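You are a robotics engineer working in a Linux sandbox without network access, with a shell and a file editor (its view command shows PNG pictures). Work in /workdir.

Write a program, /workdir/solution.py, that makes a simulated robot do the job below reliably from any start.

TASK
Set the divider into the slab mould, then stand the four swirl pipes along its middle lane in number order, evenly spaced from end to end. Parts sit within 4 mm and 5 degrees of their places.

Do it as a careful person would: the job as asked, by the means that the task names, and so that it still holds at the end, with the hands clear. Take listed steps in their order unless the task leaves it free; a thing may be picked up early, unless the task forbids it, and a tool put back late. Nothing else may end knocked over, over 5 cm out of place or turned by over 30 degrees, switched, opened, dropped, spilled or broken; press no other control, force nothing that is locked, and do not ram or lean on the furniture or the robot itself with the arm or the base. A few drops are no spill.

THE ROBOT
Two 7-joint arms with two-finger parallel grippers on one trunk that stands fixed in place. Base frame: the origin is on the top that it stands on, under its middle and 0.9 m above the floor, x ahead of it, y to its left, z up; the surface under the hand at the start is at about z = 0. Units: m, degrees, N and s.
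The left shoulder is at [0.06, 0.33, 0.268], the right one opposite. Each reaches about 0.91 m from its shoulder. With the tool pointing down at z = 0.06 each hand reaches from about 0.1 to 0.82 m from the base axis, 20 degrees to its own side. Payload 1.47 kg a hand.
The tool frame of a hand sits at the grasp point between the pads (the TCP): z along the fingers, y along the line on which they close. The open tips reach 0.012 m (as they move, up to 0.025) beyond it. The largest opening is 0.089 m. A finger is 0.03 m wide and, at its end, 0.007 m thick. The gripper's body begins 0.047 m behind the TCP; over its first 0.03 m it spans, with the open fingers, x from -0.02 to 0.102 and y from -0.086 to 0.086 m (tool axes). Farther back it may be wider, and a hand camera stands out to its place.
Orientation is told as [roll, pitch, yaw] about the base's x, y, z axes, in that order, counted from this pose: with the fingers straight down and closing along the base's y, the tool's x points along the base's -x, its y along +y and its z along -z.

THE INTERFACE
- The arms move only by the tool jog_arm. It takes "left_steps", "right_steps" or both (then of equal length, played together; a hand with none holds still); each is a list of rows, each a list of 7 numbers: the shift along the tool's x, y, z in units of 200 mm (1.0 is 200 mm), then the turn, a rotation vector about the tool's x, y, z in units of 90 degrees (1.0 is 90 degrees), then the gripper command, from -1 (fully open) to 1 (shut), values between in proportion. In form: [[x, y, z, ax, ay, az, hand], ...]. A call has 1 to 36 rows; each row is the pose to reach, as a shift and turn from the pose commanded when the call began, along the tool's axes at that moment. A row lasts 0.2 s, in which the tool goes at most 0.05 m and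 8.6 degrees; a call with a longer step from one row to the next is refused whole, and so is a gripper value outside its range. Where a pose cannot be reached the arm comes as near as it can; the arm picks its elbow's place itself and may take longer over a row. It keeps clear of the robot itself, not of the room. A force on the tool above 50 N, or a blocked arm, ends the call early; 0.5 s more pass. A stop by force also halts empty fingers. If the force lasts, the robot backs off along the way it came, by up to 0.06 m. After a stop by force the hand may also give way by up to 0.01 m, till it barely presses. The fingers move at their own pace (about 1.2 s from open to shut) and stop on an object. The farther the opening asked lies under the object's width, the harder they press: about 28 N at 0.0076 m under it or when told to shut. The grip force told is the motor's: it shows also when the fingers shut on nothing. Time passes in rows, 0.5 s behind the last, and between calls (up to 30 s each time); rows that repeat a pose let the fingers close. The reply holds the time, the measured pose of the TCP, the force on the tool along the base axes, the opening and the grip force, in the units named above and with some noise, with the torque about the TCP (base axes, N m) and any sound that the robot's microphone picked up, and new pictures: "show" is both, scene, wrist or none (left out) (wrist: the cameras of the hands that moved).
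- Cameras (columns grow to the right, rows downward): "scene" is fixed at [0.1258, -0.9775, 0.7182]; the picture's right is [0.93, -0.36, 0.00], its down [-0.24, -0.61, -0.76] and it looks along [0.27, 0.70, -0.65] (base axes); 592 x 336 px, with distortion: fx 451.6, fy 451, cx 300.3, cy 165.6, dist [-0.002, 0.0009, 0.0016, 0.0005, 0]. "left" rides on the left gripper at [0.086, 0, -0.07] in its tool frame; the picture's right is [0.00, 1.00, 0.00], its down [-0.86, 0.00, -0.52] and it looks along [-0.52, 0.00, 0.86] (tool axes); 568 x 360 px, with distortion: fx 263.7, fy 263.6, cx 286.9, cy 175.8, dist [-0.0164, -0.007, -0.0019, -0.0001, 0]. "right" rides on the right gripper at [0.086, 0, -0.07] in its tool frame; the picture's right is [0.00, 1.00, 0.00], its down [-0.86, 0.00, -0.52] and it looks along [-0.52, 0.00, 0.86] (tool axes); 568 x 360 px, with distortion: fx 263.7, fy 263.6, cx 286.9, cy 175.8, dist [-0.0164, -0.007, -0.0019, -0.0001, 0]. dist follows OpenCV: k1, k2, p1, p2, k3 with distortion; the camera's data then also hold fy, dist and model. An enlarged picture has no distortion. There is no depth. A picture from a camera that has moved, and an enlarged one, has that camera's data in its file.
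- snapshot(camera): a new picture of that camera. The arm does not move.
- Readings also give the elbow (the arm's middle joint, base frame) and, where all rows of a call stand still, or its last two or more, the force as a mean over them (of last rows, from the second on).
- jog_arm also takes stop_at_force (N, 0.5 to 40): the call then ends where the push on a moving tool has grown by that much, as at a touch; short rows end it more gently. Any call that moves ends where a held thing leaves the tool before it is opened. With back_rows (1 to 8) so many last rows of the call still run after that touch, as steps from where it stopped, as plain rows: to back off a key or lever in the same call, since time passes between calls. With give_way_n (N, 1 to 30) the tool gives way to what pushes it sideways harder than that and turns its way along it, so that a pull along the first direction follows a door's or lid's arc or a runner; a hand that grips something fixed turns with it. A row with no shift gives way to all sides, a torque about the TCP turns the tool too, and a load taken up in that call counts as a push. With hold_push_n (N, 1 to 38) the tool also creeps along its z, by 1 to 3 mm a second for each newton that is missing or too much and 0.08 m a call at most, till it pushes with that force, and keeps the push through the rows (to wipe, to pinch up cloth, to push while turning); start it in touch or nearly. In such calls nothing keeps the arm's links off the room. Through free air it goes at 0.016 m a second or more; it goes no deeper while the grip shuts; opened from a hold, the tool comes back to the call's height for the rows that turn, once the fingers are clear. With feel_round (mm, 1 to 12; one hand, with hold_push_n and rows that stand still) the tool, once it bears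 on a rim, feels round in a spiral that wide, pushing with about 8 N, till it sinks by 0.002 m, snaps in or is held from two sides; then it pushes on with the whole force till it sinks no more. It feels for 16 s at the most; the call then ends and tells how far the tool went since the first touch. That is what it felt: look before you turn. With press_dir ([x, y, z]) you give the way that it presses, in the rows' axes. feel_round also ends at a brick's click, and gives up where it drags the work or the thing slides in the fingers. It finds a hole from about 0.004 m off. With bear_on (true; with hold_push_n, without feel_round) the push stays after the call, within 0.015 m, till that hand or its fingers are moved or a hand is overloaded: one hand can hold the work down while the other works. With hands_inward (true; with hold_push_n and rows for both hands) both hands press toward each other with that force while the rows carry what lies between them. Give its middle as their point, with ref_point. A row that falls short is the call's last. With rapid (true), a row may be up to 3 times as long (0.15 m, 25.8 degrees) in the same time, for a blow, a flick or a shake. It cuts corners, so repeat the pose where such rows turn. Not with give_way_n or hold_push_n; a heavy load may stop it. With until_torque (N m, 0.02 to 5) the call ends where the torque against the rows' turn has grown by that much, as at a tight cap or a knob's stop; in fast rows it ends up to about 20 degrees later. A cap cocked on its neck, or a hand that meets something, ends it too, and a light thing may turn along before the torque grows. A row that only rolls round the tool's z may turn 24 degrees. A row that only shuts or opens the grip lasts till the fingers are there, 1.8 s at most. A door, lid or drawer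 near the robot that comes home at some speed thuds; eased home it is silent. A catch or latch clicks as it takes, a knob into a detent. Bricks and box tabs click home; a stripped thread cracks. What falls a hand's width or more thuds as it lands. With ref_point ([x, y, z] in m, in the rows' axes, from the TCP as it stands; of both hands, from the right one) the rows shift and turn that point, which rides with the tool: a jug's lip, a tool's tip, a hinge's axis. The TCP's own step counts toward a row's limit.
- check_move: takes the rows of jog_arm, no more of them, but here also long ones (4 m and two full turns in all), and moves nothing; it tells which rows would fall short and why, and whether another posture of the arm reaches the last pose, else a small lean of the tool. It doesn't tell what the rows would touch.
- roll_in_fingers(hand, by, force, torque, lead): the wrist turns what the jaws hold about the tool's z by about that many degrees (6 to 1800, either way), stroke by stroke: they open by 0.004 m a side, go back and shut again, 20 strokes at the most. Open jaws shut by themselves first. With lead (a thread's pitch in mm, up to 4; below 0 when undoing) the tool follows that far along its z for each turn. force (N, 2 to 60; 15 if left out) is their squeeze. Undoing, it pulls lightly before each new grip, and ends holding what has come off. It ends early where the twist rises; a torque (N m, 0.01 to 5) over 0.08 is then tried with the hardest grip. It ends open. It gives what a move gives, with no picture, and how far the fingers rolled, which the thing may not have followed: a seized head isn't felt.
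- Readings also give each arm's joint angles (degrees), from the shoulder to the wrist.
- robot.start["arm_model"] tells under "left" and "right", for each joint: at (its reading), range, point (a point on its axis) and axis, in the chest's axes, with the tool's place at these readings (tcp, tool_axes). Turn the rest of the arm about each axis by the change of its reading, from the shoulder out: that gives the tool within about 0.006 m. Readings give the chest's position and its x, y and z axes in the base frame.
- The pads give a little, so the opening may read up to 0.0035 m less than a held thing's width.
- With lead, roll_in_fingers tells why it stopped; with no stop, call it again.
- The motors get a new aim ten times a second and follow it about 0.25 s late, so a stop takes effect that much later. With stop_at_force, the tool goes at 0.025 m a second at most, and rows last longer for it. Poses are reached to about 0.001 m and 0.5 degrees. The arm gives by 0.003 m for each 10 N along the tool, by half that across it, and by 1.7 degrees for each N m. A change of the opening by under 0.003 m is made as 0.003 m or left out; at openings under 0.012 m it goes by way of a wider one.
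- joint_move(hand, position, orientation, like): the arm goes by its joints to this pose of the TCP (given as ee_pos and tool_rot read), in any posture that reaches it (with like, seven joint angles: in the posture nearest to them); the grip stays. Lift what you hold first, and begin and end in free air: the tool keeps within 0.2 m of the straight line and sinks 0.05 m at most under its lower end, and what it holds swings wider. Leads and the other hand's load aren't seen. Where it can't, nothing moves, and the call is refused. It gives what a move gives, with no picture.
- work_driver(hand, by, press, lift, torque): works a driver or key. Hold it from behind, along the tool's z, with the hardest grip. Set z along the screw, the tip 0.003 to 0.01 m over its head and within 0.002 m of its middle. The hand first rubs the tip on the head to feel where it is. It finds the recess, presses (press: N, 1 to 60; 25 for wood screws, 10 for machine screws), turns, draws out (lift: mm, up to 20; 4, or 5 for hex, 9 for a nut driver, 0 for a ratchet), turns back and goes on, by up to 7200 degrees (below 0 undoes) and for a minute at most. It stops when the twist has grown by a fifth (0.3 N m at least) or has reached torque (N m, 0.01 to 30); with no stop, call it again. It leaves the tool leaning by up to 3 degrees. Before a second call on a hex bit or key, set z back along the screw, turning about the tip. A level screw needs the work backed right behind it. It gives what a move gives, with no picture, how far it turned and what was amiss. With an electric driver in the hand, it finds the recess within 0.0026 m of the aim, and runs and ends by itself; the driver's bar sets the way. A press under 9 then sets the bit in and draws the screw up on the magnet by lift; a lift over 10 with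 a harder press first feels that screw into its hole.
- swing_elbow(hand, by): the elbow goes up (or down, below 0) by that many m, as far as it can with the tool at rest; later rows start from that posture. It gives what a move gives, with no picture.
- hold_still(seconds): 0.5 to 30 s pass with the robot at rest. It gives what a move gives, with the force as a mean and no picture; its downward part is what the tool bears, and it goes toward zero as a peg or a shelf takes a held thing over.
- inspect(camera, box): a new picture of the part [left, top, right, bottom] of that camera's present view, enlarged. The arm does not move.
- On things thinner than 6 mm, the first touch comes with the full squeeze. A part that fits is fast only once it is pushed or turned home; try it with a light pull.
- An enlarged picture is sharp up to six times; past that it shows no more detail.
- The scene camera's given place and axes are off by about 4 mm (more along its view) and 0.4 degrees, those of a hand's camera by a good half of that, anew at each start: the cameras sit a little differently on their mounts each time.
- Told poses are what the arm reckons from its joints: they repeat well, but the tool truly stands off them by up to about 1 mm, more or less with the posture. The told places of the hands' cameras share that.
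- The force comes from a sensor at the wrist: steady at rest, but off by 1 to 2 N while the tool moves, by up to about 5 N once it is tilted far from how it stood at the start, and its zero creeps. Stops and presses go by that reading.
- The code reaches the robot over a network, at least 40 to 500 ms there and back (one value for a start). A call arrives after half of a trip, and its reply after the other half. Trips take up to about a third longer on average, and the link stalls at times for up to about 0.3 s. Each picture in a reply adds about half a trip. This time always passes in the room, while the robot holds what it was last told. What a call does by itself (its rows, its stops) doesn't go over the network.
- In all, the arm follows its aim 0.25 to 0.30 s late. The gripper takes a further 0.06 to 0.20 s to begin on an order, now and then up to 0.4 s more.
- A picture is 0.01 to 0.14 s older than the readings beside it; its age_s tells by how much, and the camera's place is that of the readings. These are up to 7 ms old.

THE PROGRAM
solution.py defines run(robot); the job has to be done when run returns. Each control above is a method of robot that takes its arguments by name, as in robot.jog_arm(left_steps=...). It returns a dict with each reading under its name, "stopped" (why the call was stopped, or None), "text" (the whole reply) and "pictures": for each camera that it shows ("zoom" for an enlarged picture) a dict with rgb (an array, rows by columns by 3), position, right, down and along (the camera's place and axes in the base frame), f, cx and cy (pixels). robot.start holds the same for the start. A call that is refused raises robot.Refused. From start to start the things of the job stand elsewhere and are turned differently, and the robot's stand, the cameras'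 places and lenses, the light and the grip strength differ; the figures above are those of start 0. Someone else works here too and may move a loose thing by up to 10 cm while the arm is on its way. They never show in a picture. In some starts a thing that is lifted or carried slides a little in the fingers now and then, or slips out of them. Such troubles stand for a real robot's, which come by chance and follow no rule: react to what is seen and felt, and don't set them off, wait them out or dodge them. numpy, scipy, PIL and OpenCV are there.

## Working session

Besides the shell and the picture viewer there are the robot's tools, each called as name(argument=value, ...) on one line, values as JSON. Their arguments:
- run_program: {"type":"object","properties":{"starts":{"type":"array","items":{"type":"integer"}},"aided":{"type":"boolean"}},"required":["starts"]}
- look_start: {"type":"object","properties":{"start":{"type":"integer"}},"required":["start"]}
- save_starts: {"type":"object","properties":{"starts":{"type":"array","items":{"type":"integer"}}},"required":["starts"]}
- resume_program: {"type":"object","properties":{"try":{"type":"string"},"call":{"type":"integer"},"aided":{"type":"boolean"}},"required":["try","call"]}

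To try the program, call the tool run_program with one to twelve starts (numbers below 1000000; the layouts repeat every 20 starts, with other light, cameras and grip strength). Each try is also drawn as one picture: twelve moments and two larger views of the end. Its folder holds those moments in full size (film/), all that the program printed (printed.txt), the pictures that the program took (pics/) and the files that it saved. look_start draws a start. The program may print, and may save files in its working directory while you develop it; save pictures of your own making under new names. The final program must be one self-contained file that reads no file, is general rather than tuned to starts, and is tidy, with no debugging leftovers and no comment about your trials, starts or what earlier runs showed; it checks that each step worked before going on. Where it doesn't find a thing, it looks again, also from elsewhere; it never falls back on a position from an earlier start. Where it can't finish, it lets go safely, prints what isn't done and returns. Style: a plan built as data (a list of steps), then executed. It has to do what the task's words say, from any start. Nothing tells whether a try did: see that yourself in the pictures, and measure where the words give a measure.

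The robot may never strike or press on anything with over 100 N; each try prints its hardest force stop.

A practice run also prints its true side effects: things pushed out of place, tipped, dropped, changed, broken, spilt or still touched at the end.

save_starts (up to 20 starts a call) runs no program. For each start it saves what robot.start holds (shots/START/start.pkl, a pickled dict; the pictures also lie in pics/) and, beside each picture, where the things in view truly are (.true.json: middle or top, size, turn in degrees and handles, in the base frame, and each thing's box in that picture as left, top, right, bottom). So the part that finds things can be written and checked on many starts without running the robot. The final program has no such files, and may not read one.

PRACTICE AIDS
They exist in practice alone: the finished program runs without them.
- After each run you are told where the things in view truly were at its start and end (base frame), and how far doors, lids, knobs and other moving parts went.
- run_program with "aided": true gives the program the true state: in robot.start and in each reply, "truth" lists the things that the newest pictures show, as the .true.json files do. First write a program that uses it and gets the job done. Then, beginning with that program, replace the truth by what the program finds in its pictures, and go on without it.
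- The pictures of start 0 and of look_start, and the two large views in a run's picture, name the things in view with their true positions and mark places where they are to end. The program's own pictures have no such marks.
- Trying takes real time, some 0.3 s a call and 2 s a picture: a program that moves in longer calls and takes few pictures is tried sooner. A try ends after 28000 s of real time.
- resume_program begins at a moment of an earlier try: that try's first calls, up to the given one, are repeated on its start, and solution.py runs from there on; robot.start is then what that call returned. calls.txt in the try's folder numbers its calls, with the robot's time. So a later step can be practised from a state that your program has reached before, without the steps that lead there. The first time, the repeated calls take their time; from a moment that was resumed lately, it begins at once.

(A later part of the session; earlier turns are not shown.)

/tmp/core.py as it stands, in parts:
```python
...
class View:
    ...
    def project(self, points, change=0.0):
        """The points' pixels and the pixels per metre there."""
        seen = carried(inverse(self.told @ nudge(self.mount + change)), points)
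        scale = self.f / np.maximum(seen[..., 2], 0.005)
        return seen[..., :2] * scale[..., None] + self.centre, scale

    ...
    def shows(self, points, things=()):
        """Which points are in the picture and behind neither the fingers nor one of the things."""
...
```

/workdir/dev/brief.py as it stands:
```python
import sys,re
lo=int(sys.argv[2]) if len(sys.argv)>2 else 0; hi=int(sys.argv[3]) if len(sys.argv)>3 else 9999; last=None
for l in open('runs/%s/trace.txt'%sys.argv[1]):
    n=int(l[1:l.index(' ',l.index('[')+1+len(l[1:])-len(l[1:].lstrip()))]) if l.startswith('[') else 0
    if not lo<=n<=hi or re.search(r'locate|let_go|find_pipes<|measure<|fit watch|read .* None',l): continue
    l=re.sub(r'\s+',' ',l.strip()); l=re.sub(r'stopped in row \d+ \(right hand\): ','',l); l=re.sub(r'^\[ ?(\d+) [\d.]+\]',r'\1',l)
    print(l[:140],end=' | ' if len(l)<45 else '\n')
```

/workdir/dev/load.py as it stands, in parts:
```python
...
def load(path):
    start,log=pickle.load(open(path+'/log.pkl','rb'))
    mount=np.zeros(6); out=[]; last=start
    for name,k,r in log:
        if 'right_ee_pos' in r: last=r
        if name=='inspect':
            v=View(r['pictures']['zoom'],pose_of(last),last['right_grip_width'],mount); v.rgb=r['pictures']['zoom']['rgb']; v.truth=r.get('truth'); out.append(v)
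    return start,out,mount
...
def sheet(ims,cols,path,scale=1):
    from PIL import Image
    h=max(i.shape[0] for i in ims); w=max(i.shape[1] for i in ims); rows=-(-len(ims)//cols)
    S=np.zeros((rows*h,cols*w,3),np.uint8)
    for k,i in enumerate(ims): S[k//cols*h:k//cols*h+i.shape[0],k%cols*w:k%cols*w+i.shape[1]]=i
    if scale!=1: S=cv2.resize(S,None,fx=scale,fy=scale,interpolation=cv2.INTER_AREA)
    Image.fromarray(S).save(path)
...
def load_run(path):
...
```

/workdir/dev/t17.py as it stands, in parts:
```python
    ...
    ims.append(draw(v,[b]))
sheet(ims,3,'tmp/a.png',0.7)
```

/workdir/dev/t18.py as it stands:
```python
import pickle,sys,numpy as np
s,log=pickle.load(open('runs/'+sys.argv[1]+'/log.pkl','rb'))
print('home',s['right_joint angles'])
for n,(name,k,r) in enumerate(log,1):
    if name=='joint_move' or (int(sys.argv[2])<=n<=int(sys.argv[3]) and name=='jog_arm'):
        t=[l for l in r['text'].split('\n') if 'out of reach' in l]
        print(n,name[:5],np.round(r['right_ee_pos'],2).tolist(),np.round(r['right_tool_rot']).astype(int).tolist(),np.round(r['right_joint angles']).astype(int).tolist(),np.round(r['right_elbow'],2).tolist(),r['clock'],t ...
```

View /workdir/runs/020_start31/film.png

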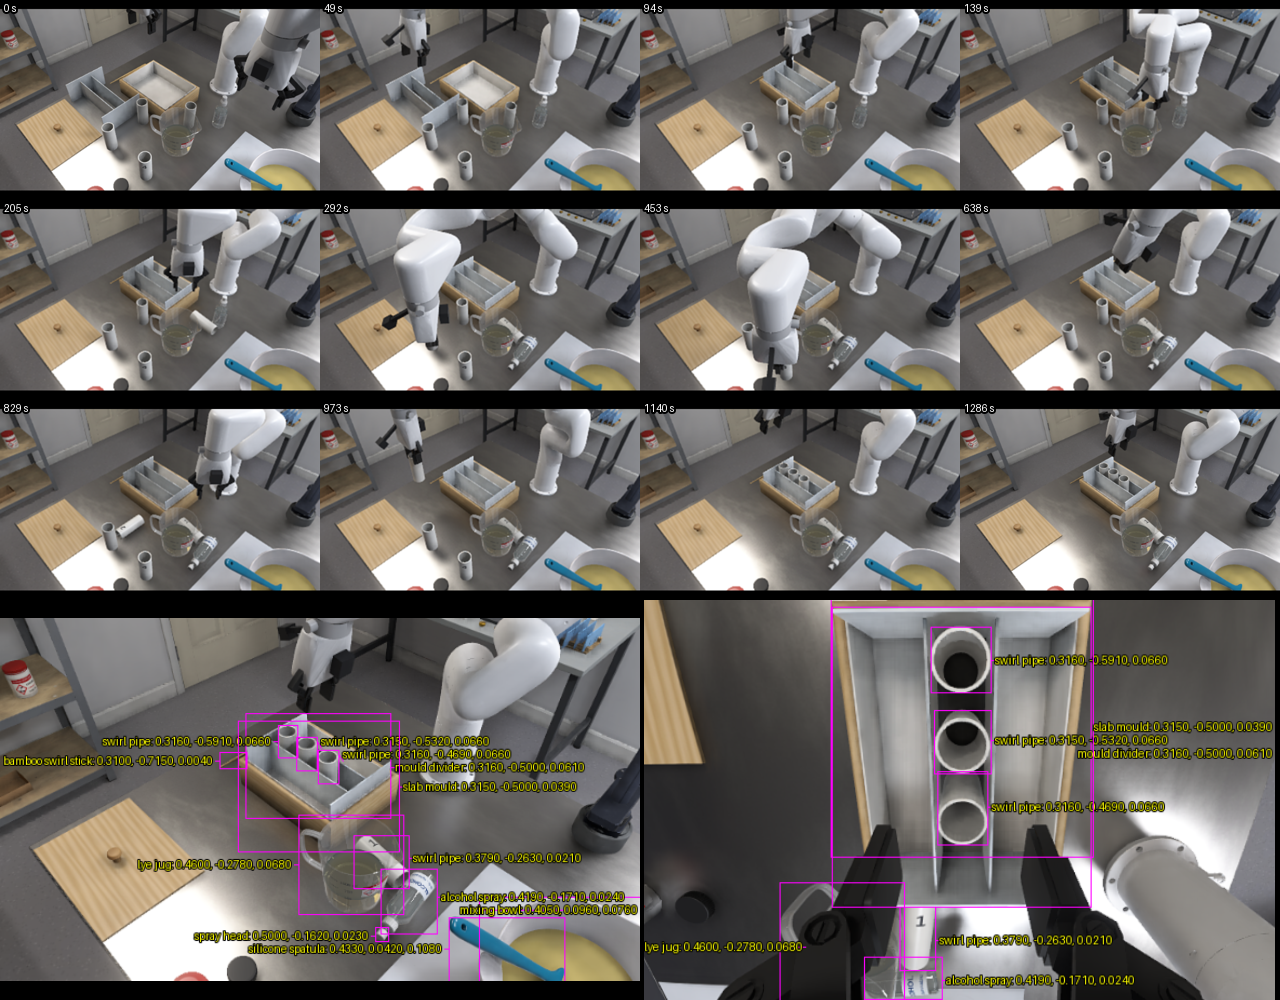

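```bash
cd /workdir && python3 dev/brief.py 020_start31 70 170 | cut -c1-200 | head -60; echo; echo ======; python3 dev/brief.py 020_start27 70 260 | grep -v "read\|confirm<walk" | cut -c1-200 | head -70
```

```text
72 fit confirm<pick pipe [ 0.3498 -0.2984 0.055 ] sup 0.88 moved 1.2 err [ 1.8 -0.4 0. ] tilt 0.0/0
74 fit confirm<pick pipe [ 0.3499 -0.2984 0.055 ] sup 0.82 moved 0.1 err [ 1.9 -0.4 -0. ] tilt 0.0/0
79 SOUND out the tool's z of: [150.0, -280.0] chest position: [0.0001, 0.0, 0.2681] chest axes: [[1.0, 0.0, 0.0], [0.0, 1.0, 0.0], [0.0, 0.0
80 recover | 82 pipe_numbered 1 | 82 find_pipes | 88 fit confirm<find_pipes pipe [ 0.6258 -0.4326 0.055 ] sup 0.98 moved 0.1 err [ 0.8 -0.6 0. ] tilt 0.0/0
89 fit confirm<find_pipes pipe [ 0.6166 -0.2584 0.055 ] sup 0.98 moved 0.3 err [ 1.6 -0.4 -0. ] tilt 0.0/0
90 fit confirm<find_pipes pipe [ 0.4637 -0.4394 0.055 ] sup 0.97 moved 0.4 err [ 0.7 -0.4 -0. ] tilt 0.0/0
91 fit confirm<find_pipes pipe [ 0.75 -0.3026 0.055 ] sup 0.27 moved 0.2 err [135. -44.6 0. ] tilt 0.0/0
92 fit confirm<find_pipes pipe [ 0.3143 -0.2531 0.021 ] lying 86 sup 0.88 moved 1.0 err [ 1.3 -0.1 0. ] tilt 90.0/90
94 fit confirm<walk_round pipe [ 0.6251 -0.4332 0.055 ] sup 0.99 moved 0.9 err [ 0.1 -1.2 0. ] tilt 0.0/0
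94 read [ 0.625 -0.433 0.055] 3 yaw 101 lean 0
96 fit confirm<walk_round pipe [ 0.6158 -0.259 0.055 ] sup 0.95 moved 1.1 err [ 0.8 -1. 0. ] tilt 0.0/0
98 fit confirm<walk_round pipe [ 0.6163 -0.2589 0.055 ] sup 0.97 moved 0.6 err [ 1.3 -0.9 -0. ] tilt 0.0/0
100 fit confirm<walk_round pipe [ 0.6161 -0.2586 0.055 ] sup 0.98 moved 0.4 err [ 1.1 -0.6 -0. ] tilt 0.0/0
102 fit confirm<walk_round pipe [ 0.6162 -0.2585 0.055 ] sup 0.94 moved 0.2 err [ 1.2 -0.5 -0. ] tilt 0.0/0
104 fit confirm<walk_round pipe [ 0.6162 -0.2582 0.055 ] sup 0.93 moved 0.3 err [ 1.2 -0.2 0. ] tilt 0.0/0
104 read [ 0.616 -0.258 0.055] 4 yaw -46 lean 0
106 fit confirm<walk_round pipe [ 0.4631 -0.4401 0.055 ] sup 0.98 moved 0.8 err [ 0.1 -1.1 0. ] tilt 0.0/0
106 read [ 0.463 -0.44 0.055] 2 yaw 88 lean 0
108 fit confirm<walk_round pipe [ 0.314 -0.2538 0.021 ] lying 86 sup 0.70 moved 0.8 err [ 1. -0.8 0. ] tilt 90.0/90
110 fit confirm<walk_round pipe [ 0.3142 -0.2527 0.021 ] lying 86 sup 0.67 moved 0.4 err [1.2 0.3 0. ] tilt 90.0/90
112 fit confirm<walk_round pipe [ 0.3143 -0.2534 0.021 ] lying 86 sup 0.80 moved 0.3 err [ 1.3 -0.4 -0. ] tilt 90.0/90
112 stand_up pipe | 112 roll_clear pipe | 115 STOP the force on the tool changed by as muc [0.3237, -0.2543, 0.0656] [-0.3, 0.4, 0.8]
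118 find_pipes | 122 fit confirm<find_pipes pipe [ 0.75 -0.3025 0.055 ] sup 0.26 moved 0.6 err [135. -44.5 0. ] tilt 0.0/0
123 fit confirm<find_pipes pipe [ 0.4436 -0.1546 0.021 ] lying -0 sup 0.44 moved 1.6 err [ 64.6 108.4 -0. ] tilt 90.0/90
124 fit confirm<find_pipes pipe [ 0.4643 -0.1546 0.021 ] lying -180 sup 0.29 moved 0.6 err [ 85.3 108.4 0. ] tilt 90.0/90
127 fit confirm<find_pipes pipe [ 0.3807 -0.2633 0.021 ] lying 82 sup 0.84 moved 0.8 err [ 1.7 -0.3 -0. ] tilt 90.0/90
129 fit confirm<walk_round pipe [ 0.38 -0.2638 0.021 ] lying 82 sup 0.99 moved 0.8 err [ 1. -0.8 0. ] tilt 90.0/90
129 read [ 0.38 -0.264 0.021] 1 yaw 4 lean 90
129 stand_up pipe | 129 roll_clear pipe | 130 SOUND about the tool's z of: [0.0, -360.0] chest position: [0.0001, 0.0, 0.2681] chest axes: [[1.0, 0.0, 0.0], [0.0, 1.0, 0.0], [0.0, 0.
132 recover | 134 pipe_numbered 1 | 134 find_pipes | 137 fit confirm<find_pipes pipe [ 0.6163 -0.2585 0.055 ] sup 0.95 moved 0.1 err [ 1.3 -0.5 0. ] tilt 0.0/0
138 fit confirm<find_pipes pipe [ 0.6256 -0.4328 0.055 ] sup 0.96 moved 0.1 err [ 0.6 -0.8 0. ] tilt 0.0/0
139 fit confirm<find_pipes pipe [ 0.4635 -0.4395 0.055 ] sup 0.96 moved 0.5 err [ 0.5 -0.5 -0. ] tilt 0.0/0
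140 fit confirm<find_pipes pipe [ 0.38 -0.2635 0.021 ] lying 82 sup 0.73 moved 2.0 err [ 1. -0.5 0. ] tilt 90.0/90
142 fit confirm<walk_round pipe [ 0.6157 -0.2591 0.055 ] sup 0.93 moved 0.8 err [ 0.7 -1.1 0. ] tilt 0.0/0
144 fit confirm<walk_round pipe [ 0.6163 -0.2585 0.055 ] sup 0.93 moved 0.9 err [ 1.3 -0.5 0. ] tilt 0.0/0
146 fit confirm<walk_round pipe [ 0.6161 -0.2586 0.055 ] sup 0.90 moved 0.3 err [ 1.1 -0.6 -0. ] tilt 0.0/0
148 fit confirm<walk_round pipe [ 0.6162 -0.2583 0.055 ] sup 0.86 moved 0.3 err [ 1.2 -0.3 -0. ] tilt 0.0/0
150 fit confirm<walk_round pipe [ 0.6157 -0.2584 0.055 ] sup 0.84 moved 0.4 err [ 0.7 -0.4 0. ] tilt 0.0/0
152 fit confirm<walk_round pipe [ 0.6154 -0.2589 0.055 ] sup 0.96 moved 0.5 err [ 0.4 -0.9 0. ] tilt 0.0/0
154 fit confirm<walk_round pipe [ 0.6163 -0.2586 0.055 ] sup 0.80 moved 1.0 err [ 1.3 -0.6 0. ] tilt 0.0/0
156 fit confirm<walk_round pipe [ 0.6251 -0.4329 0.055 ] sup 0.99 moved 0.5 err [ 0.1 -0.9 -0. ] tilt 0.0/0
156 read [ 0.625 -0.433 0.055] 3 yaw 101 lean 0
158 fit confirm<walk_round pipe [ 0.4633 -0.4401 0.055 ] sup 0.99 moved 0.5 err [ 0.3 -1.1 0. ] tilt 0.0/0
158 read [ 0.463 -0.44 0.055] 2 yaw 88 lean 0
160 fit confirm<walk_round pipe [ 0.3798 -0.2639 0.021 ] lying 82 sup 0.98 moved 0.4 err [ 0.8 -0.9 0. ] tilt 90.0/90
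160 read [ 0.38 -0.264 0.021] 1 yaw 4 lean 90
160 stand_up pipe | 160 roll_clear pipe | 162 recover | 164 pipe_numbered 1 | 164 find_pipes | 167 fit confirm<find_pipes pipe [ 0.6164 -0.2583 0.055 ] sup 0.95 moved 0.2 err [ 1.4 -0.3 0. ] tilt 0.0/
168 fit confirm<find_pipes pipe [ 0.6258 -0.4327 0.055 ] sup 0.97 moved 0.1 err [ 0.8 -0.7 0. ] tilt 0.0/0
169 fit confirm<find_pipes pipe [ 0.4635 -0.4394 0.055 ] sup 0.97 moved 0.6 err [ 0.5 -0.4 -0. ] tilt 0.0/0
170 fit confirm<find_pipes pipe [ 0.75 -0.3028 0.055 ] sup 0.27 moved 0.6 err [135. -44.8 0. ] tilt 0.0/0

======
71 fit confirm<pick pipe [ 0.4247 -0.3807 0.055 ] sup 0.95 moved 0.2 err [ 0.7 1.3 -0. ] tilt 0.0/0
73 fit confirm<pick pipe [ 0.4247 -0.3807 0.055 ] sup 0.93 moved 0.1 err [ 0.7 1.3 -0. ] tilt 0.0/0
78 SOUND about the tool's z of: [330.0, -100.0] chest position: [0.0, 0.0, 0.2681] chest axes: [[1.0, 0.0, 0.0], [0.0, 1.0, 0.0], [0.0, 0.0,
79 recover | 81 pipe_numbered 1 | 81 find_pipes | 84 fit confirm<find_pipes pipe [ 0.7123 -0.3712 0.055 ] sup 0.98 moved 0.6 err [1.3 1.8 0. ] tilt 0.0/0
85 fit confirm<find_pipes pipe [ 0.2379 -0.1798 0.055 ] sup 0.46 moved 0.5 err [-248.1 107.2 34. ] tilt 0.0/90
86 fit confirm<find_pipes pipe [ 0.6121 -0.2601 0.055 ] sup 0.26 moved 1.1 err [ 53.1 -18.1 -0. ] tilt 0.0/0
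87 fit confirm<find_pipes pipe [ 0.7098 -0.2582 0.055 ] sup 0.31 moved 2.0 err [ -1.2 114.8 0. ] tilt 0.0/0
88 fit confirm<find_pipes pipe [ 0.4874 -0.2855 0.021 ] lying -156 sup 0.82 moved 0.4 err [1.4 1.5 0. ] tilt 90.0/90
89 fit confirm<find_pipes pipe [ 0.5874 -0.3209 0.021 ] lying -13 sup 0.89 moved 1.3 err [1.4 2.1 0. ] tilt 90.0/90
90 fit confirm<find_pipes pipe [ 0.7483 -0.4914 0.021 ] lying -90 sup 0.46 moved 0.9 err [ 37.3 -118.4 -34. ] tilt 90.0/0
91 fit confirm<find_pipes pipe [ 0.7434 -0.3694 0.021 ] lying 1 sup 0.24 moved 4.3 err [ 32.4 3.6 -34. ] tilt 90.0/0
92 fit confirm<find_pipes pipe [ 0.6258 -0.4611 0.021 ] lying -179 sup 0.24 moved 0.5 err [-85.2 -88.1 -34. ] tilt 90.0/0
93 fit confirm<find_pipes pipe [ 0.1903 -0.1463 0.021 ] lying 141 sup 0.28 moved 3.2 err [-295.7 140.7 0. ] tilt 90.0/90
115 fit confirm<find_pipes pipe [ 0.5607 -0.2407 0.055 ] sup 0.95 moved 1.0 err [1.7 1.3 0. ] tilt 0.0/0
117 stand_up pipe | 117 roll_clear pipe | 117 recover | 118 pipe_numbered 1 | 118 find_pipes | 121 fit confirm<find_pipes pipe [ 0.7128 -0.3712 0.055 ] sup 0.98 moved 0.5 err [1.8 1.8 0. ] tilt 0.0/0
122 fit confirm<find_pipes pipe [ 0.2382 -0.1799 0.055 ] sup 0.46 moved 0.3 err [-247.8 107.1 34. ] tilt 0.0/90
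123 fit confirm<find_pipes pipe [ 0.7104 -0.2584 0.055 ] sup 0.33 moved 1.1 err [ -0.6 114.6 0. ] tilt 0.0/0
124 fit confirm<find_pipes pipe [ 0.4877 -0.2856 0.021 ] lying -156 sup 0.82 moved 0.3 err [1.7 1.4 0. ] tilt 90.0/90
125 fit confirm<find_pipes pipe [ 0.5877 -0.3209 0.021 ] lying -13 sup 0.92 moved 0.7 err [1.7 2.1 0. ] tilt 90.0/90
126 fit confirm<find_pipes pipe [ 0.7488 -0.4918 0.021 ] lying -90 sup 0.41 moved 1.1 err [ 37.8 -118.8 -34. ] tilt 90.0/0
127 fit confirm<find_pipes pipe [ 0.627 -0.4615 0.021 ] lying -180 sup 0.26 moved 0.9 err [-84. -88.5 -34. ] tilt 90.0/0
128 fit confirm<find_pipes pipe [ 0.7444 -0.3695 0.021 ] lying 2 sup 0.24 moved 4.5 err [ 33.4 3.5 -34. ] tilt 90.0/0
150 fit confirm<find_pipes pipe [ 0.5611 -0.2404 0.055 ] sup 0.95 moved 1.2 err [2.1 1.6 0. ] tilt 0.0/0
152 stand_up pipe | 152 roll_clear pipe | 152 recover | 153 pipe_numbered 1 | 153 find_pipes | 156 fit confirm<find_pipes pipe [ 0.7126 -0.3711 0.055 ] sup 0.97 moved 0.1 err [1.6 1.9 0. ] tilt 0.0/0
157 fit confirm<find_pipes pipe [ 0.2378 -0.1796 0.055 ] sup 0.44 moved 0.4 err [-248.2 107.4 34. ] tilt 0.0/90
158 fit confirm<find_pipes pipe [ 0.7103 -0.2586 0.055 ] sup 0.33 moved 1.5 err [ -0.7 114.4 0. ] tilt 0.0/0
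159 fit confirm<find_pipes pipe [ 0.4873 -0.2854 0.021 ] lying -156 sup 0.82 moved 0.4 err [1.3 1.6 0. ] tilt 90.0/90
160 fit confirm<find_pipes pipe [ 0.5875 -0.3208 0.021 ] lying -13 sup 0.93 moved 1.2 err [1.5 2.2 0. ] tilt 90.0/90
161 fit confirm<find_pipes pipe [ 0.7485 -0.4918 0.021 ] lying -90 sup 0.34 moved 1.3 err [ 37.5 -118.8 -34. ] tilt 90.0/0
162 fit confirm<find_pipes pipe [ 0.7439 -0.3695 0.021 ] lying 2 sup 0.24 moved 4.8 err [ 32.9 3.5 -34. ] tilt 90.0/0
163 fit confirm<find_pipes pipe [ 0.3564 -0.367 0.032 ] lying 90 sup 0.26 moved 11.0 err [-129.6 -80. 11. ] tilt 90.0/90
164 fit confirm<find_pipes pipe [ 0.6272 -0.4612 0.021 ] lying -179 sup 0.25 moved 2.1 err [-83.8 -88.2 -34. ] tilt 90.0/0
186 fit confirm<find_pipes pipe [ 0.5611 -0.2403 0.055 ] sup 0.95 moved 1.2 err [2.1 1.7 0. ] tilt 0.0/0
188 stand_up pipe | 188 roll_clear pipe | 188 recover | 189 pipe_numbered 1 | 189 find_pipes | 192 fit confirm<find_pipes pipe [ 0.7128 -0.3713 0.055 ] sup 0.98 moved 0.2 err [1.8 1.7 0. ] tilt 0.0/0
193 fit confirm<find_pipes pipe [ 0.238 -0.18 0.055] sup 0.41 moved 0.2 err [-248. 107. 34.] tilt 0.0/90
194 fit confirm<find_pipes pipe [ 0.5956 -0.3314 0.055 ] sup 0.20 moved 1.0 err [ 9.6 -8.4 34. ] tilt 0.0/90
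195 fit confirm<find_pipes pipe [ 0.7083 -0.2596 0.055 ] sup 0.31 moved 0.5 err [ -2.7 113.4 -0. ] tilt 0.0/0
196 fit confirm<find_pipes pipe [ 0.4877 -0.2857 0.021 ] lying -156 sup 0.82 moved 0.4 err [1.7 1.3 0. ] tilt 90.0/90
197 fit confirm<find_pipes pipe [ 0.5877 -0.3211 0.021 ] lying -13 sup 0.96 moved 1.4 err [1.7 1.9 0. ] tilt 90.0/90
198 fit confirm<find_pipes pipe [ 0.7488 -0.492 0.021 ] lying -90 sup 0.45 moved 0.4 err [ 37.8 -119. -34. ] tilt 90.0/0
199 fit confirm<find_pipes pipe [ 0.6278 -0.4615 0.021 ] lying -179 sup 0.30 moved 2.0 err [-83.2 -88.5 -34. ] tilt 90.0/0
200 fit confirm<find_pipes pipe [ 0.739 -0.3698 0.021 ] lying 2 sup 0.19 moved 0.8 err [ 28. 3.2 -34. ] tilt 90.0/0
222 fit confirm<find_pipes pipe [ 0.5613 -0.2405 0.055 ] sup 0.95 moved 1.1 err [2.3 1.5 0. ] tilt 0.0/0
224 stand_up pipe | 224 roll_clear pipe | 224 recover | 225 pipe_numbered 1 | 225 find_pipes | 228 fit confirm<find_pipes pipe [ 0.7127 -0.3712 0.055 ] sup 0.98 moved 0.3 err [1.7 1.8 0. ] tilt 0.0/0
229 fit confirm<find_pipes pipe [ 0.2381 -0.1797 0.055 ] sup 0.45 moved 0.3 err [-247.9 107.3 34. ] tilt 0.0/90
230 fit confirm<find_pipes pipe [ 0.7105 -0.2583 0.055 ] sup 0.30 moved 1.8 err [ -0.5 114.7 0. ] tilt 0.0/0
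231 fit confirm<find_pipes pipe [ 0.4876 -0.2854 0.021 ] lying -156 sup 0.82 moved 0.4 err [1.6 1.6 0. ] tilt 90.0/90
232 fit confirm<find_pipes pipe [ 0.5877 -0.3208 0.021 ] lying -13 sup 0.83 moved 1.7 err [1.7 2.2 0. ] tilt 90.0/90
233 fit confirm<find_pipes pipe [ 0.7488 -0.4951 0.021 ] lying -90 sup 0.35 moved 3.7 err [ 37.8 -122.1 -34. ] tilt 90.0/0
234 fit confirm<find_pipes pipe [ 0.6261 -0.461 0.021 ] lying -179 sup 0.29 moved 0.3 err [-84.9 -88. -34. ] tilt 90.0/0
235 fit confirm<find_pipes pipe [ 0.7442 -0.3756 0.021 ] lying -8 sup 0.25 moved 5.0 err [ 33.2 -2.6 -34. ] tilt 90.0/0
257 fit confirm<find_pipes pipe [ 0.5614 -0.2405 0.055 ] sup 0.95 moved 0.9 err [2.4 1.5 0. ] tilt 0.0/0
259 stand_up pipe | 259 roll_clear pipe | 259 recover | 260 pipe_numbered 1 | 260 find_pipes | 
```

```bash
cd /workdir && ls shots | head -30; python3 - <<'E'
import json,glob
seen={}
for f in sorted(glob.glob('shots/*/pics/*.true.json')):
    d=json.load(open(f))
    L=d if isinstance(d,list) else d.get('things') or d.get('truth')
    for t in L:
        seen.setdefault(t['name'],t)
for n,t in seen.items(): print(n,{k:v for k,v in t.items() if k not in('name','box')})
E
python3 dev/t18.py 020_start31 110 132
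```

```text
0
1
10
11
12
13
14
15
16
17
18
19
2
3
4
5
6
7
8
9
mould divider {'centre': [0.472, -0.565, 0.05], 'size': [0.251, 0.178, 0.1], 'yaw': -90.0, 'tilt': 0, 'foot_top_z': [0.0, 0.1]}
swirl pipe {'centre': [0.415, -0.376, 0.055], 'size': [0.042, 0.041, 0.11], 'yaw': -95.0, 'tilt': 0, 'foot_top_z': [0.0, 0.11]}
silicone spatula {'centre': [0.383, 0.092, 0.108], 'size': [0.32, 0.056, 0.015], 'yaw': 130.0, 'tilt': 42, 'foot_top_z': [-0.002, 0.218]}
spray head {'centre': [0.215, -0.165, 0.149], 'handles': [[0.215, -0.165, 0.156]], 'moves': 'slides', 'axis': [0.0, 0.0, -1.0], 'now': -0.0, 'shut_open': [0.0, 0.007]}
lye jug {'centre': [0.41, -0.228, 0.068], 'size': [0.186, 0.132, 0.135], 'yaw': 110.0, 'tilt': 0, 'foot_top_z': [0.0, 0.135], 'handles': [[0.44, -0.311, 0.081]]}
slab mould {'centre': [0.265, -0.45, 0.039], 'size': [0.281, 0.209, 0.077], 'yaw': -90.0, 'tilt': 0, 'foot_top_z': [0.0, 0.077]}
mixing bowl {'centre': [0.355, 0.146, 0.076], 'size': [0.277, 0.221, 0.149], 'yaw': -41.0, 'tilt': 0, 'foot_top_z': [0.002, 0.151]}
alcohol spray {'centre': [0.215, -0.165, 0.067], 'size': [0.048, 0.048, 0.134], 'yaw': -90.0, 'tilt': 0, 'foot_top_z': [0.0, 0.134]}
white work mat {'centre': [0.474, 0.155, 0.001], 'size': [0.453, 0.61, 0.002], 'yaw': -90.0, 'tilt': 0, 'foot_top_z': [0.0, 0.002]}
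fragrance jar {'centre': [0.622, 0.19, 0.046], 'size': [0.051, 0.051, 0.088], 'yaw': -78.0, 'tilt': 0, 'foot_top_z': [0.002, 0.09]}
jar lid {'centre': [0.65, -0.235, 0.007], 'size': [0.048, 0.048, 0.014], 'yaw': -90.0, 'tilt': 0, 'foot_top_z': [0.0, 0.014]}
bamboo swirl stick {'centre': [0.31, -0.665, 0.004], 'size': [0.22, 0.007, 0.007], 'yaw': -2.0, 'tilt': 4, 'foot_top_z': [-0.001, 0.008]}
dial {'centre': [0.735, -0.245, 0.048], 'moves': 'turns', 'axis': [0.0, 0.0, -1.0], 'pivot': [0.735, -0.245, 0.039], 'now': 0.0, 'shut_open': [0.0, 355.0]}
mould lid {'centre': [0.678, -0.585, 0.016], 'size': [0.281, 0.209, 0.031], 'yaw': -90.0, 'tilt': 0, 'foot_top_z': [0.0, 0.031], 'handles': [[0.678, -0.585, 0.024]]}
home [-59.2, -23.3, 21.7, 116.2, 8.5, 85.6, 140.3]
16 joint [0.37, -0.52, 0.36] [0, 0, 0] [-58, -23, 21, 116, 8, 86, 141] [0.04, -0.26, 0.56] 43.3 
85 joint [0.37, -0.52, 0.36] [0, 0, 0] [-58, -23, 21, 116, 8, 86, 141] [0.04, -0.26, 0.56] 167.6 
111 jog_a [0.36, -0.33, 0.21] [0, 0, 120] [-21, -36, 19, 150, 12, 65, 50] [-0.06, -0.27, 0.53] 219.8 
113 jog_a [0.32, -0.25, 0.2] [0, 0, -4] [-40, -58, 46, 152, 38, 78, 164] [-0.09, -0.15, 0.46] 225.0 
114 jog_a [0.32, -0.25, 0.2] [0, 0, -4] [-40, -58, 46, 152, 38, 78, 164] [-0.09, -0.16, 0.46] 226.9 
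115 jog_a [0.32, -0.25, 0.07] [0, 0, -4] [-44, -44, 70, 163, 56, 51, 160] [-0.04, -0.16, 0.49] 233.4 
116 jog_a [0.29, -0.25, 0.07] [0, 0, -4] [-22, -38, 51, 170, 43, 44, 172] [-0.07, -0.24, 0.52] 236.0 ow 3 (row 3: the arm would meet the robot's body; short by 0.007 m and 0.0 degrees)
117 jog_a [0.29, -0.25, 0.2] [0, 0, -4] [-32, -63, 41, 157, 36, 81, 167] [-0.13, -0.17, 0.44] 238.4 
118 jog_a [0.29, -0.25, 0.2] [0, 0, -4] [-32, -63, 41, 157, 36, 81, 167] [-0.13, -0.17, 0.44] 240.3 
119 jog_a [0.29, -0.25, 0.2] [0, 0, -4] [-33, -64, 42, 157, 37, 82, 166] [-0.13, -0.16, 0.43] 241.3 
120 jog_a [0.48, -0.31, 0.36] [0, 22, 90] [-39, -12, 48, 106, -12, 86, 99] [0.06, -0.28, 0.56] 245.3 
125 jog_a [0.3, -0.35, 0.36] [0, 22, 90] [-27, -52, 26, 134, -1, 91, 80] [-0.11, -0.22, 0.49] 250.4 
128 jog_a [0.34, -0.24, 0.21] [0, 0, 45] [-34, -49, 43, 149, 33, 74, 123] [-0.08, -0.19, 0.49] 255.1 
130 jog_a [0.36, -0.22, 0.2] [0, -30, -8] [-27, -79, 59, 164, 61, 58, 173] [-0.17, -0.16, 0.35] 259.3 
131 jog_a [0.36, -0.22, 0.2] [0, -30, -8] [-27, -79, 59, 164, 61, 58, 173] [-0.17, -0.16, 0.35] 261.2 
132 jog_a [0.36, -0.22, 0.18] [0, -30, -8] [-27, -78, 62, 166, 64, 56, 173] [-0.17, -0.16, 0.35] 262.6 ow 2 (row 2: the arm would meet the robot's body; short by 0.011 m and 0.0 degrees)
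```

```bash
cd /workdir && sed -n 30,60p dev/load.py; cat > dev/t22.py <<'E'
from load import *
ims=[]
for run in ('018_start113','018_start114','018_start115','018_start116'):
    s,log,fits,V=load_run('runs/'+run)
    m=[f for f in fits if f[2]=='mould' and f[5]>.6][-1][4]
    b=m[:3,3]+[-0.05,0.285,0.08]
    for n in sorted(V):
        v=V[n]; px,sc=v.project(b[None]); 
        if v.shows(b[None])[0] and n<60:
            x,y=px[0]; h=sc[0]*0.1
            M=np.array([[100/h,0,100-x*100/h],[0,100/h,100-y*100/h]])
            im=cv2.warpAffine(v.rgb,M,(200,200),flags=cv2.INTER_CUBIC); cv2.putText(im,'%s %d'%(run[-3:],n),(3,15),0,.5,(255,255,0),1); ims.append(im)
sheet(ims,6,'tmp/a.png'); print(len(ims))
E
python3 dev/t22.py
```

```text
            for i in range(8):
                for j in range(i):
                    if bin(i^j).count('1')==1: cv2.line(im,tuple(np.clip(px[i],-5000,5000).astype(int)),tuple(np.clip(px[j],-5000,5000).astype(int)),(0,255,0),1)
    return im
def sheet(ims,cols,path,scale=1):
    from PIL import Image
    h=max(i.shape[0] for i in ims); w=max(i.shape[1] for i in ims); rows=-(-len(ims)//cols)
    S=np.zeros((rows*h,cols*w,3),np.uint8)
    for k,i in enumerate(ims): S[k//cols*h:k//cols*h+i.shape[0],k%cols*w:k%cols*w+i.shape[1]]=i
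    if scale!=1: S=cv2.resize(S,None,fx=scale,fy=scale,interpolation=cv2.INTER_AREA)
    Image.fromarray(S).save(path)
KINDS={'mould':Mould,'divider':Divider,'pipe':Pipe,'jug':Jug}
class Lazy(dict):
    last=(None,None)
    def __getitem__(s,n):
        if s.last[0]!=n:
            r,pose,op,m=dict.__getitem__(s,n)
            v=View(r['pictures']['zoom'],pose,op,m); v.rgb=r['pictures']['zoom']['rgb']; v.truth=r.get('truth'); s.last=(n,v)
        return s.last[1]
def load_run(path):
    start,log=pickle.load(open(path+'/log.pkl','rb')); fits=pickle.load(open(path+'/fits.pkl','rb'))
    views=Lazy(); last=start
    for n,(name,k,r) in enumerate(log,1):
        if 'right_ee_pos' in r: last=r
        if name=='inspect':
            m=[f[7] for f in fits if f[0]>=n]
            views[n]=(r,pose_of(last),last['right_grip_width'],(m[0] if m else fits[-1][7]).copy())
    return start,log,fits,views
7
```

View /workdir/tmp/a.png

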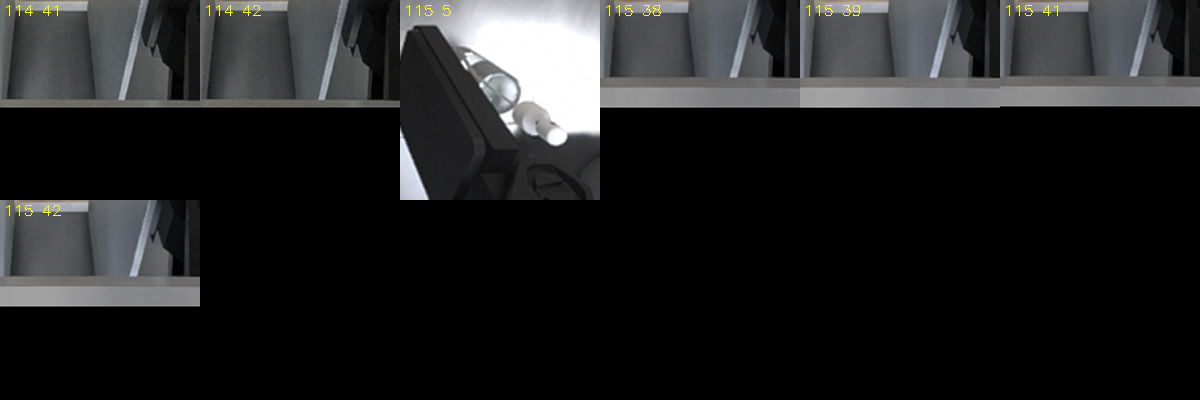

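```bash
cd /workdir && cat > dev/t23.py <<'E'
from load import *
for run in sys.argv[1:]:
    start,log=pickle.load(open('runs/'+run+'/log.pkl','rb')); last={}
    print(run, [l.split(']')[0][1:].split()[0]+':'+l.split(']')[1].split()[0] for l in open('runs/'+run+'/trace.txt') if 'roll_clear' in l or ' pick ' in l or ' put ' in l][:70])
    for n,(name,k,r) in enumerate(log,1):
        for t in r.get('truth') or ():
            if t['name'] in('lye jug','alcohol spray','slab mould'):
                c=np.array(t['centre']); 
                if t['name'] in last and np.linalg.norm(c-last[t['name']][1])>0.0015: print('  ',t['name'],last[t['name']][0],'->',n,last[t['name']][1],c)
                last[t['name']]=(n,c)
E
python3 dev/t23.py 020_start26 020_start28 020_start29 020_start27
```

```text
020_start26 ['24:pick', '30:put', '67:pick', '104:pick', '110:put', '126:pick', '137:put', '171:pick', '177:put', '196:pick', '202:put', '218:pick', '224:put', '256:pick', '262:put', '284:pick', '290:put', '315:pick', '321:put', '343:pick', '349:put']
020_start28 ['26:pick', '32:put', '70:pick', '120:roll_clear', '153:roll_clear', '192:roll_clear', '227:roll_clear', '262:roll_clear', '308:roll_clear', '357:roll_clear', '390:roll_clear', '425:roll_clear', '462:roll_clear', '512:pick', '518:put', '536:pick', '542:put', '561:pick', '572:put', '618:pick', '624:put', '652:pick', '658:put', '683:pick', '689:put', '705:pick', '711:put', '754:pick', '760:put']
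020_start29 ['26:pick', '40:pick', '46:put', '85:pick', '125:roll_clear', '149:roll_clear', '174:roll_clear', '201:roll_clear', '226:roll_clear', '250:roll_clear', '274:roll_clear', '298:roll_clear', '325:roll_clear', '349:roll_clear', '380:pick', '386:put', '408:pick', '414:put', '436:pick', '442:put', '470:roll_clear', '484:roll_clear', '498:roll_clear', '512:roll_clear', '526:roll_clear', '540:roll_clear', '554:roll_clear', '568:roll_clear', '582:roll_clear', '596:roll_clear', '610:roll_clear', '624:roll_clear', '638:roll_clear', '653:roll_clear', '667:roll_clear', '685:roll_clear', '705:roll_clear', '720:roll_clear', '735:roll_clear', '749:roll_clear', '767:roll_clear', '781:roll_clear', '795:roll_clear', '809:roll_clear', '824:roll_clear', '838:roll_clear', '856:roll_clear', '869:roll_clear', '882:roll_clear', '897:roll_clear', '918:pick', '924:put', '940:pick', '946:put', '982:pick', '988:put', '1004:pick', '1010:put', '1026:pick', '1032:put', '1071:pick', '1077:put']
020_start27 ['26:pick', '32:put', '68:pick', '117:roll_clear', '152:roll_clear', '188:roll_clear', '224:roll_clear', '259:roll_clear', '293:roll_clear', '328:roll_clear', '363:roll_clear', '398:roll_clear', '435:roll_clear', '470:roll_clear', '510:roll_clear', '546:roll_clear', '585:roll_clear', '624:roll_clear', '660:roll_clear', '699:roll_clear', '736:roll_clear', '776:roll_clear', '812:roll_clear', '855:pick', '862:put', '887:pick', '893:put', '918:roll_clear', '937:roll_clear', '958:roll_clear', '979:roll_clear', '999:roll_clear', '1020:roll_clear', '1040:roll_clear', '1060:roll_clear', '1081:roll_clear', '1101:roll_clear', '1120:roll_clear', '1140:roll_clear', '1160:roll_clear', '1179:roll_clear', '1199:roll_clear', '1219:roll_clear', '1240:roll_clear', '1260:roll_clear', '1279:roll_clear', '1299:roll_clear']
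   lye jug 472 -> 473 [ 0.41  -0.228  0.068] [ 0.407 -0.227  0.068]
```

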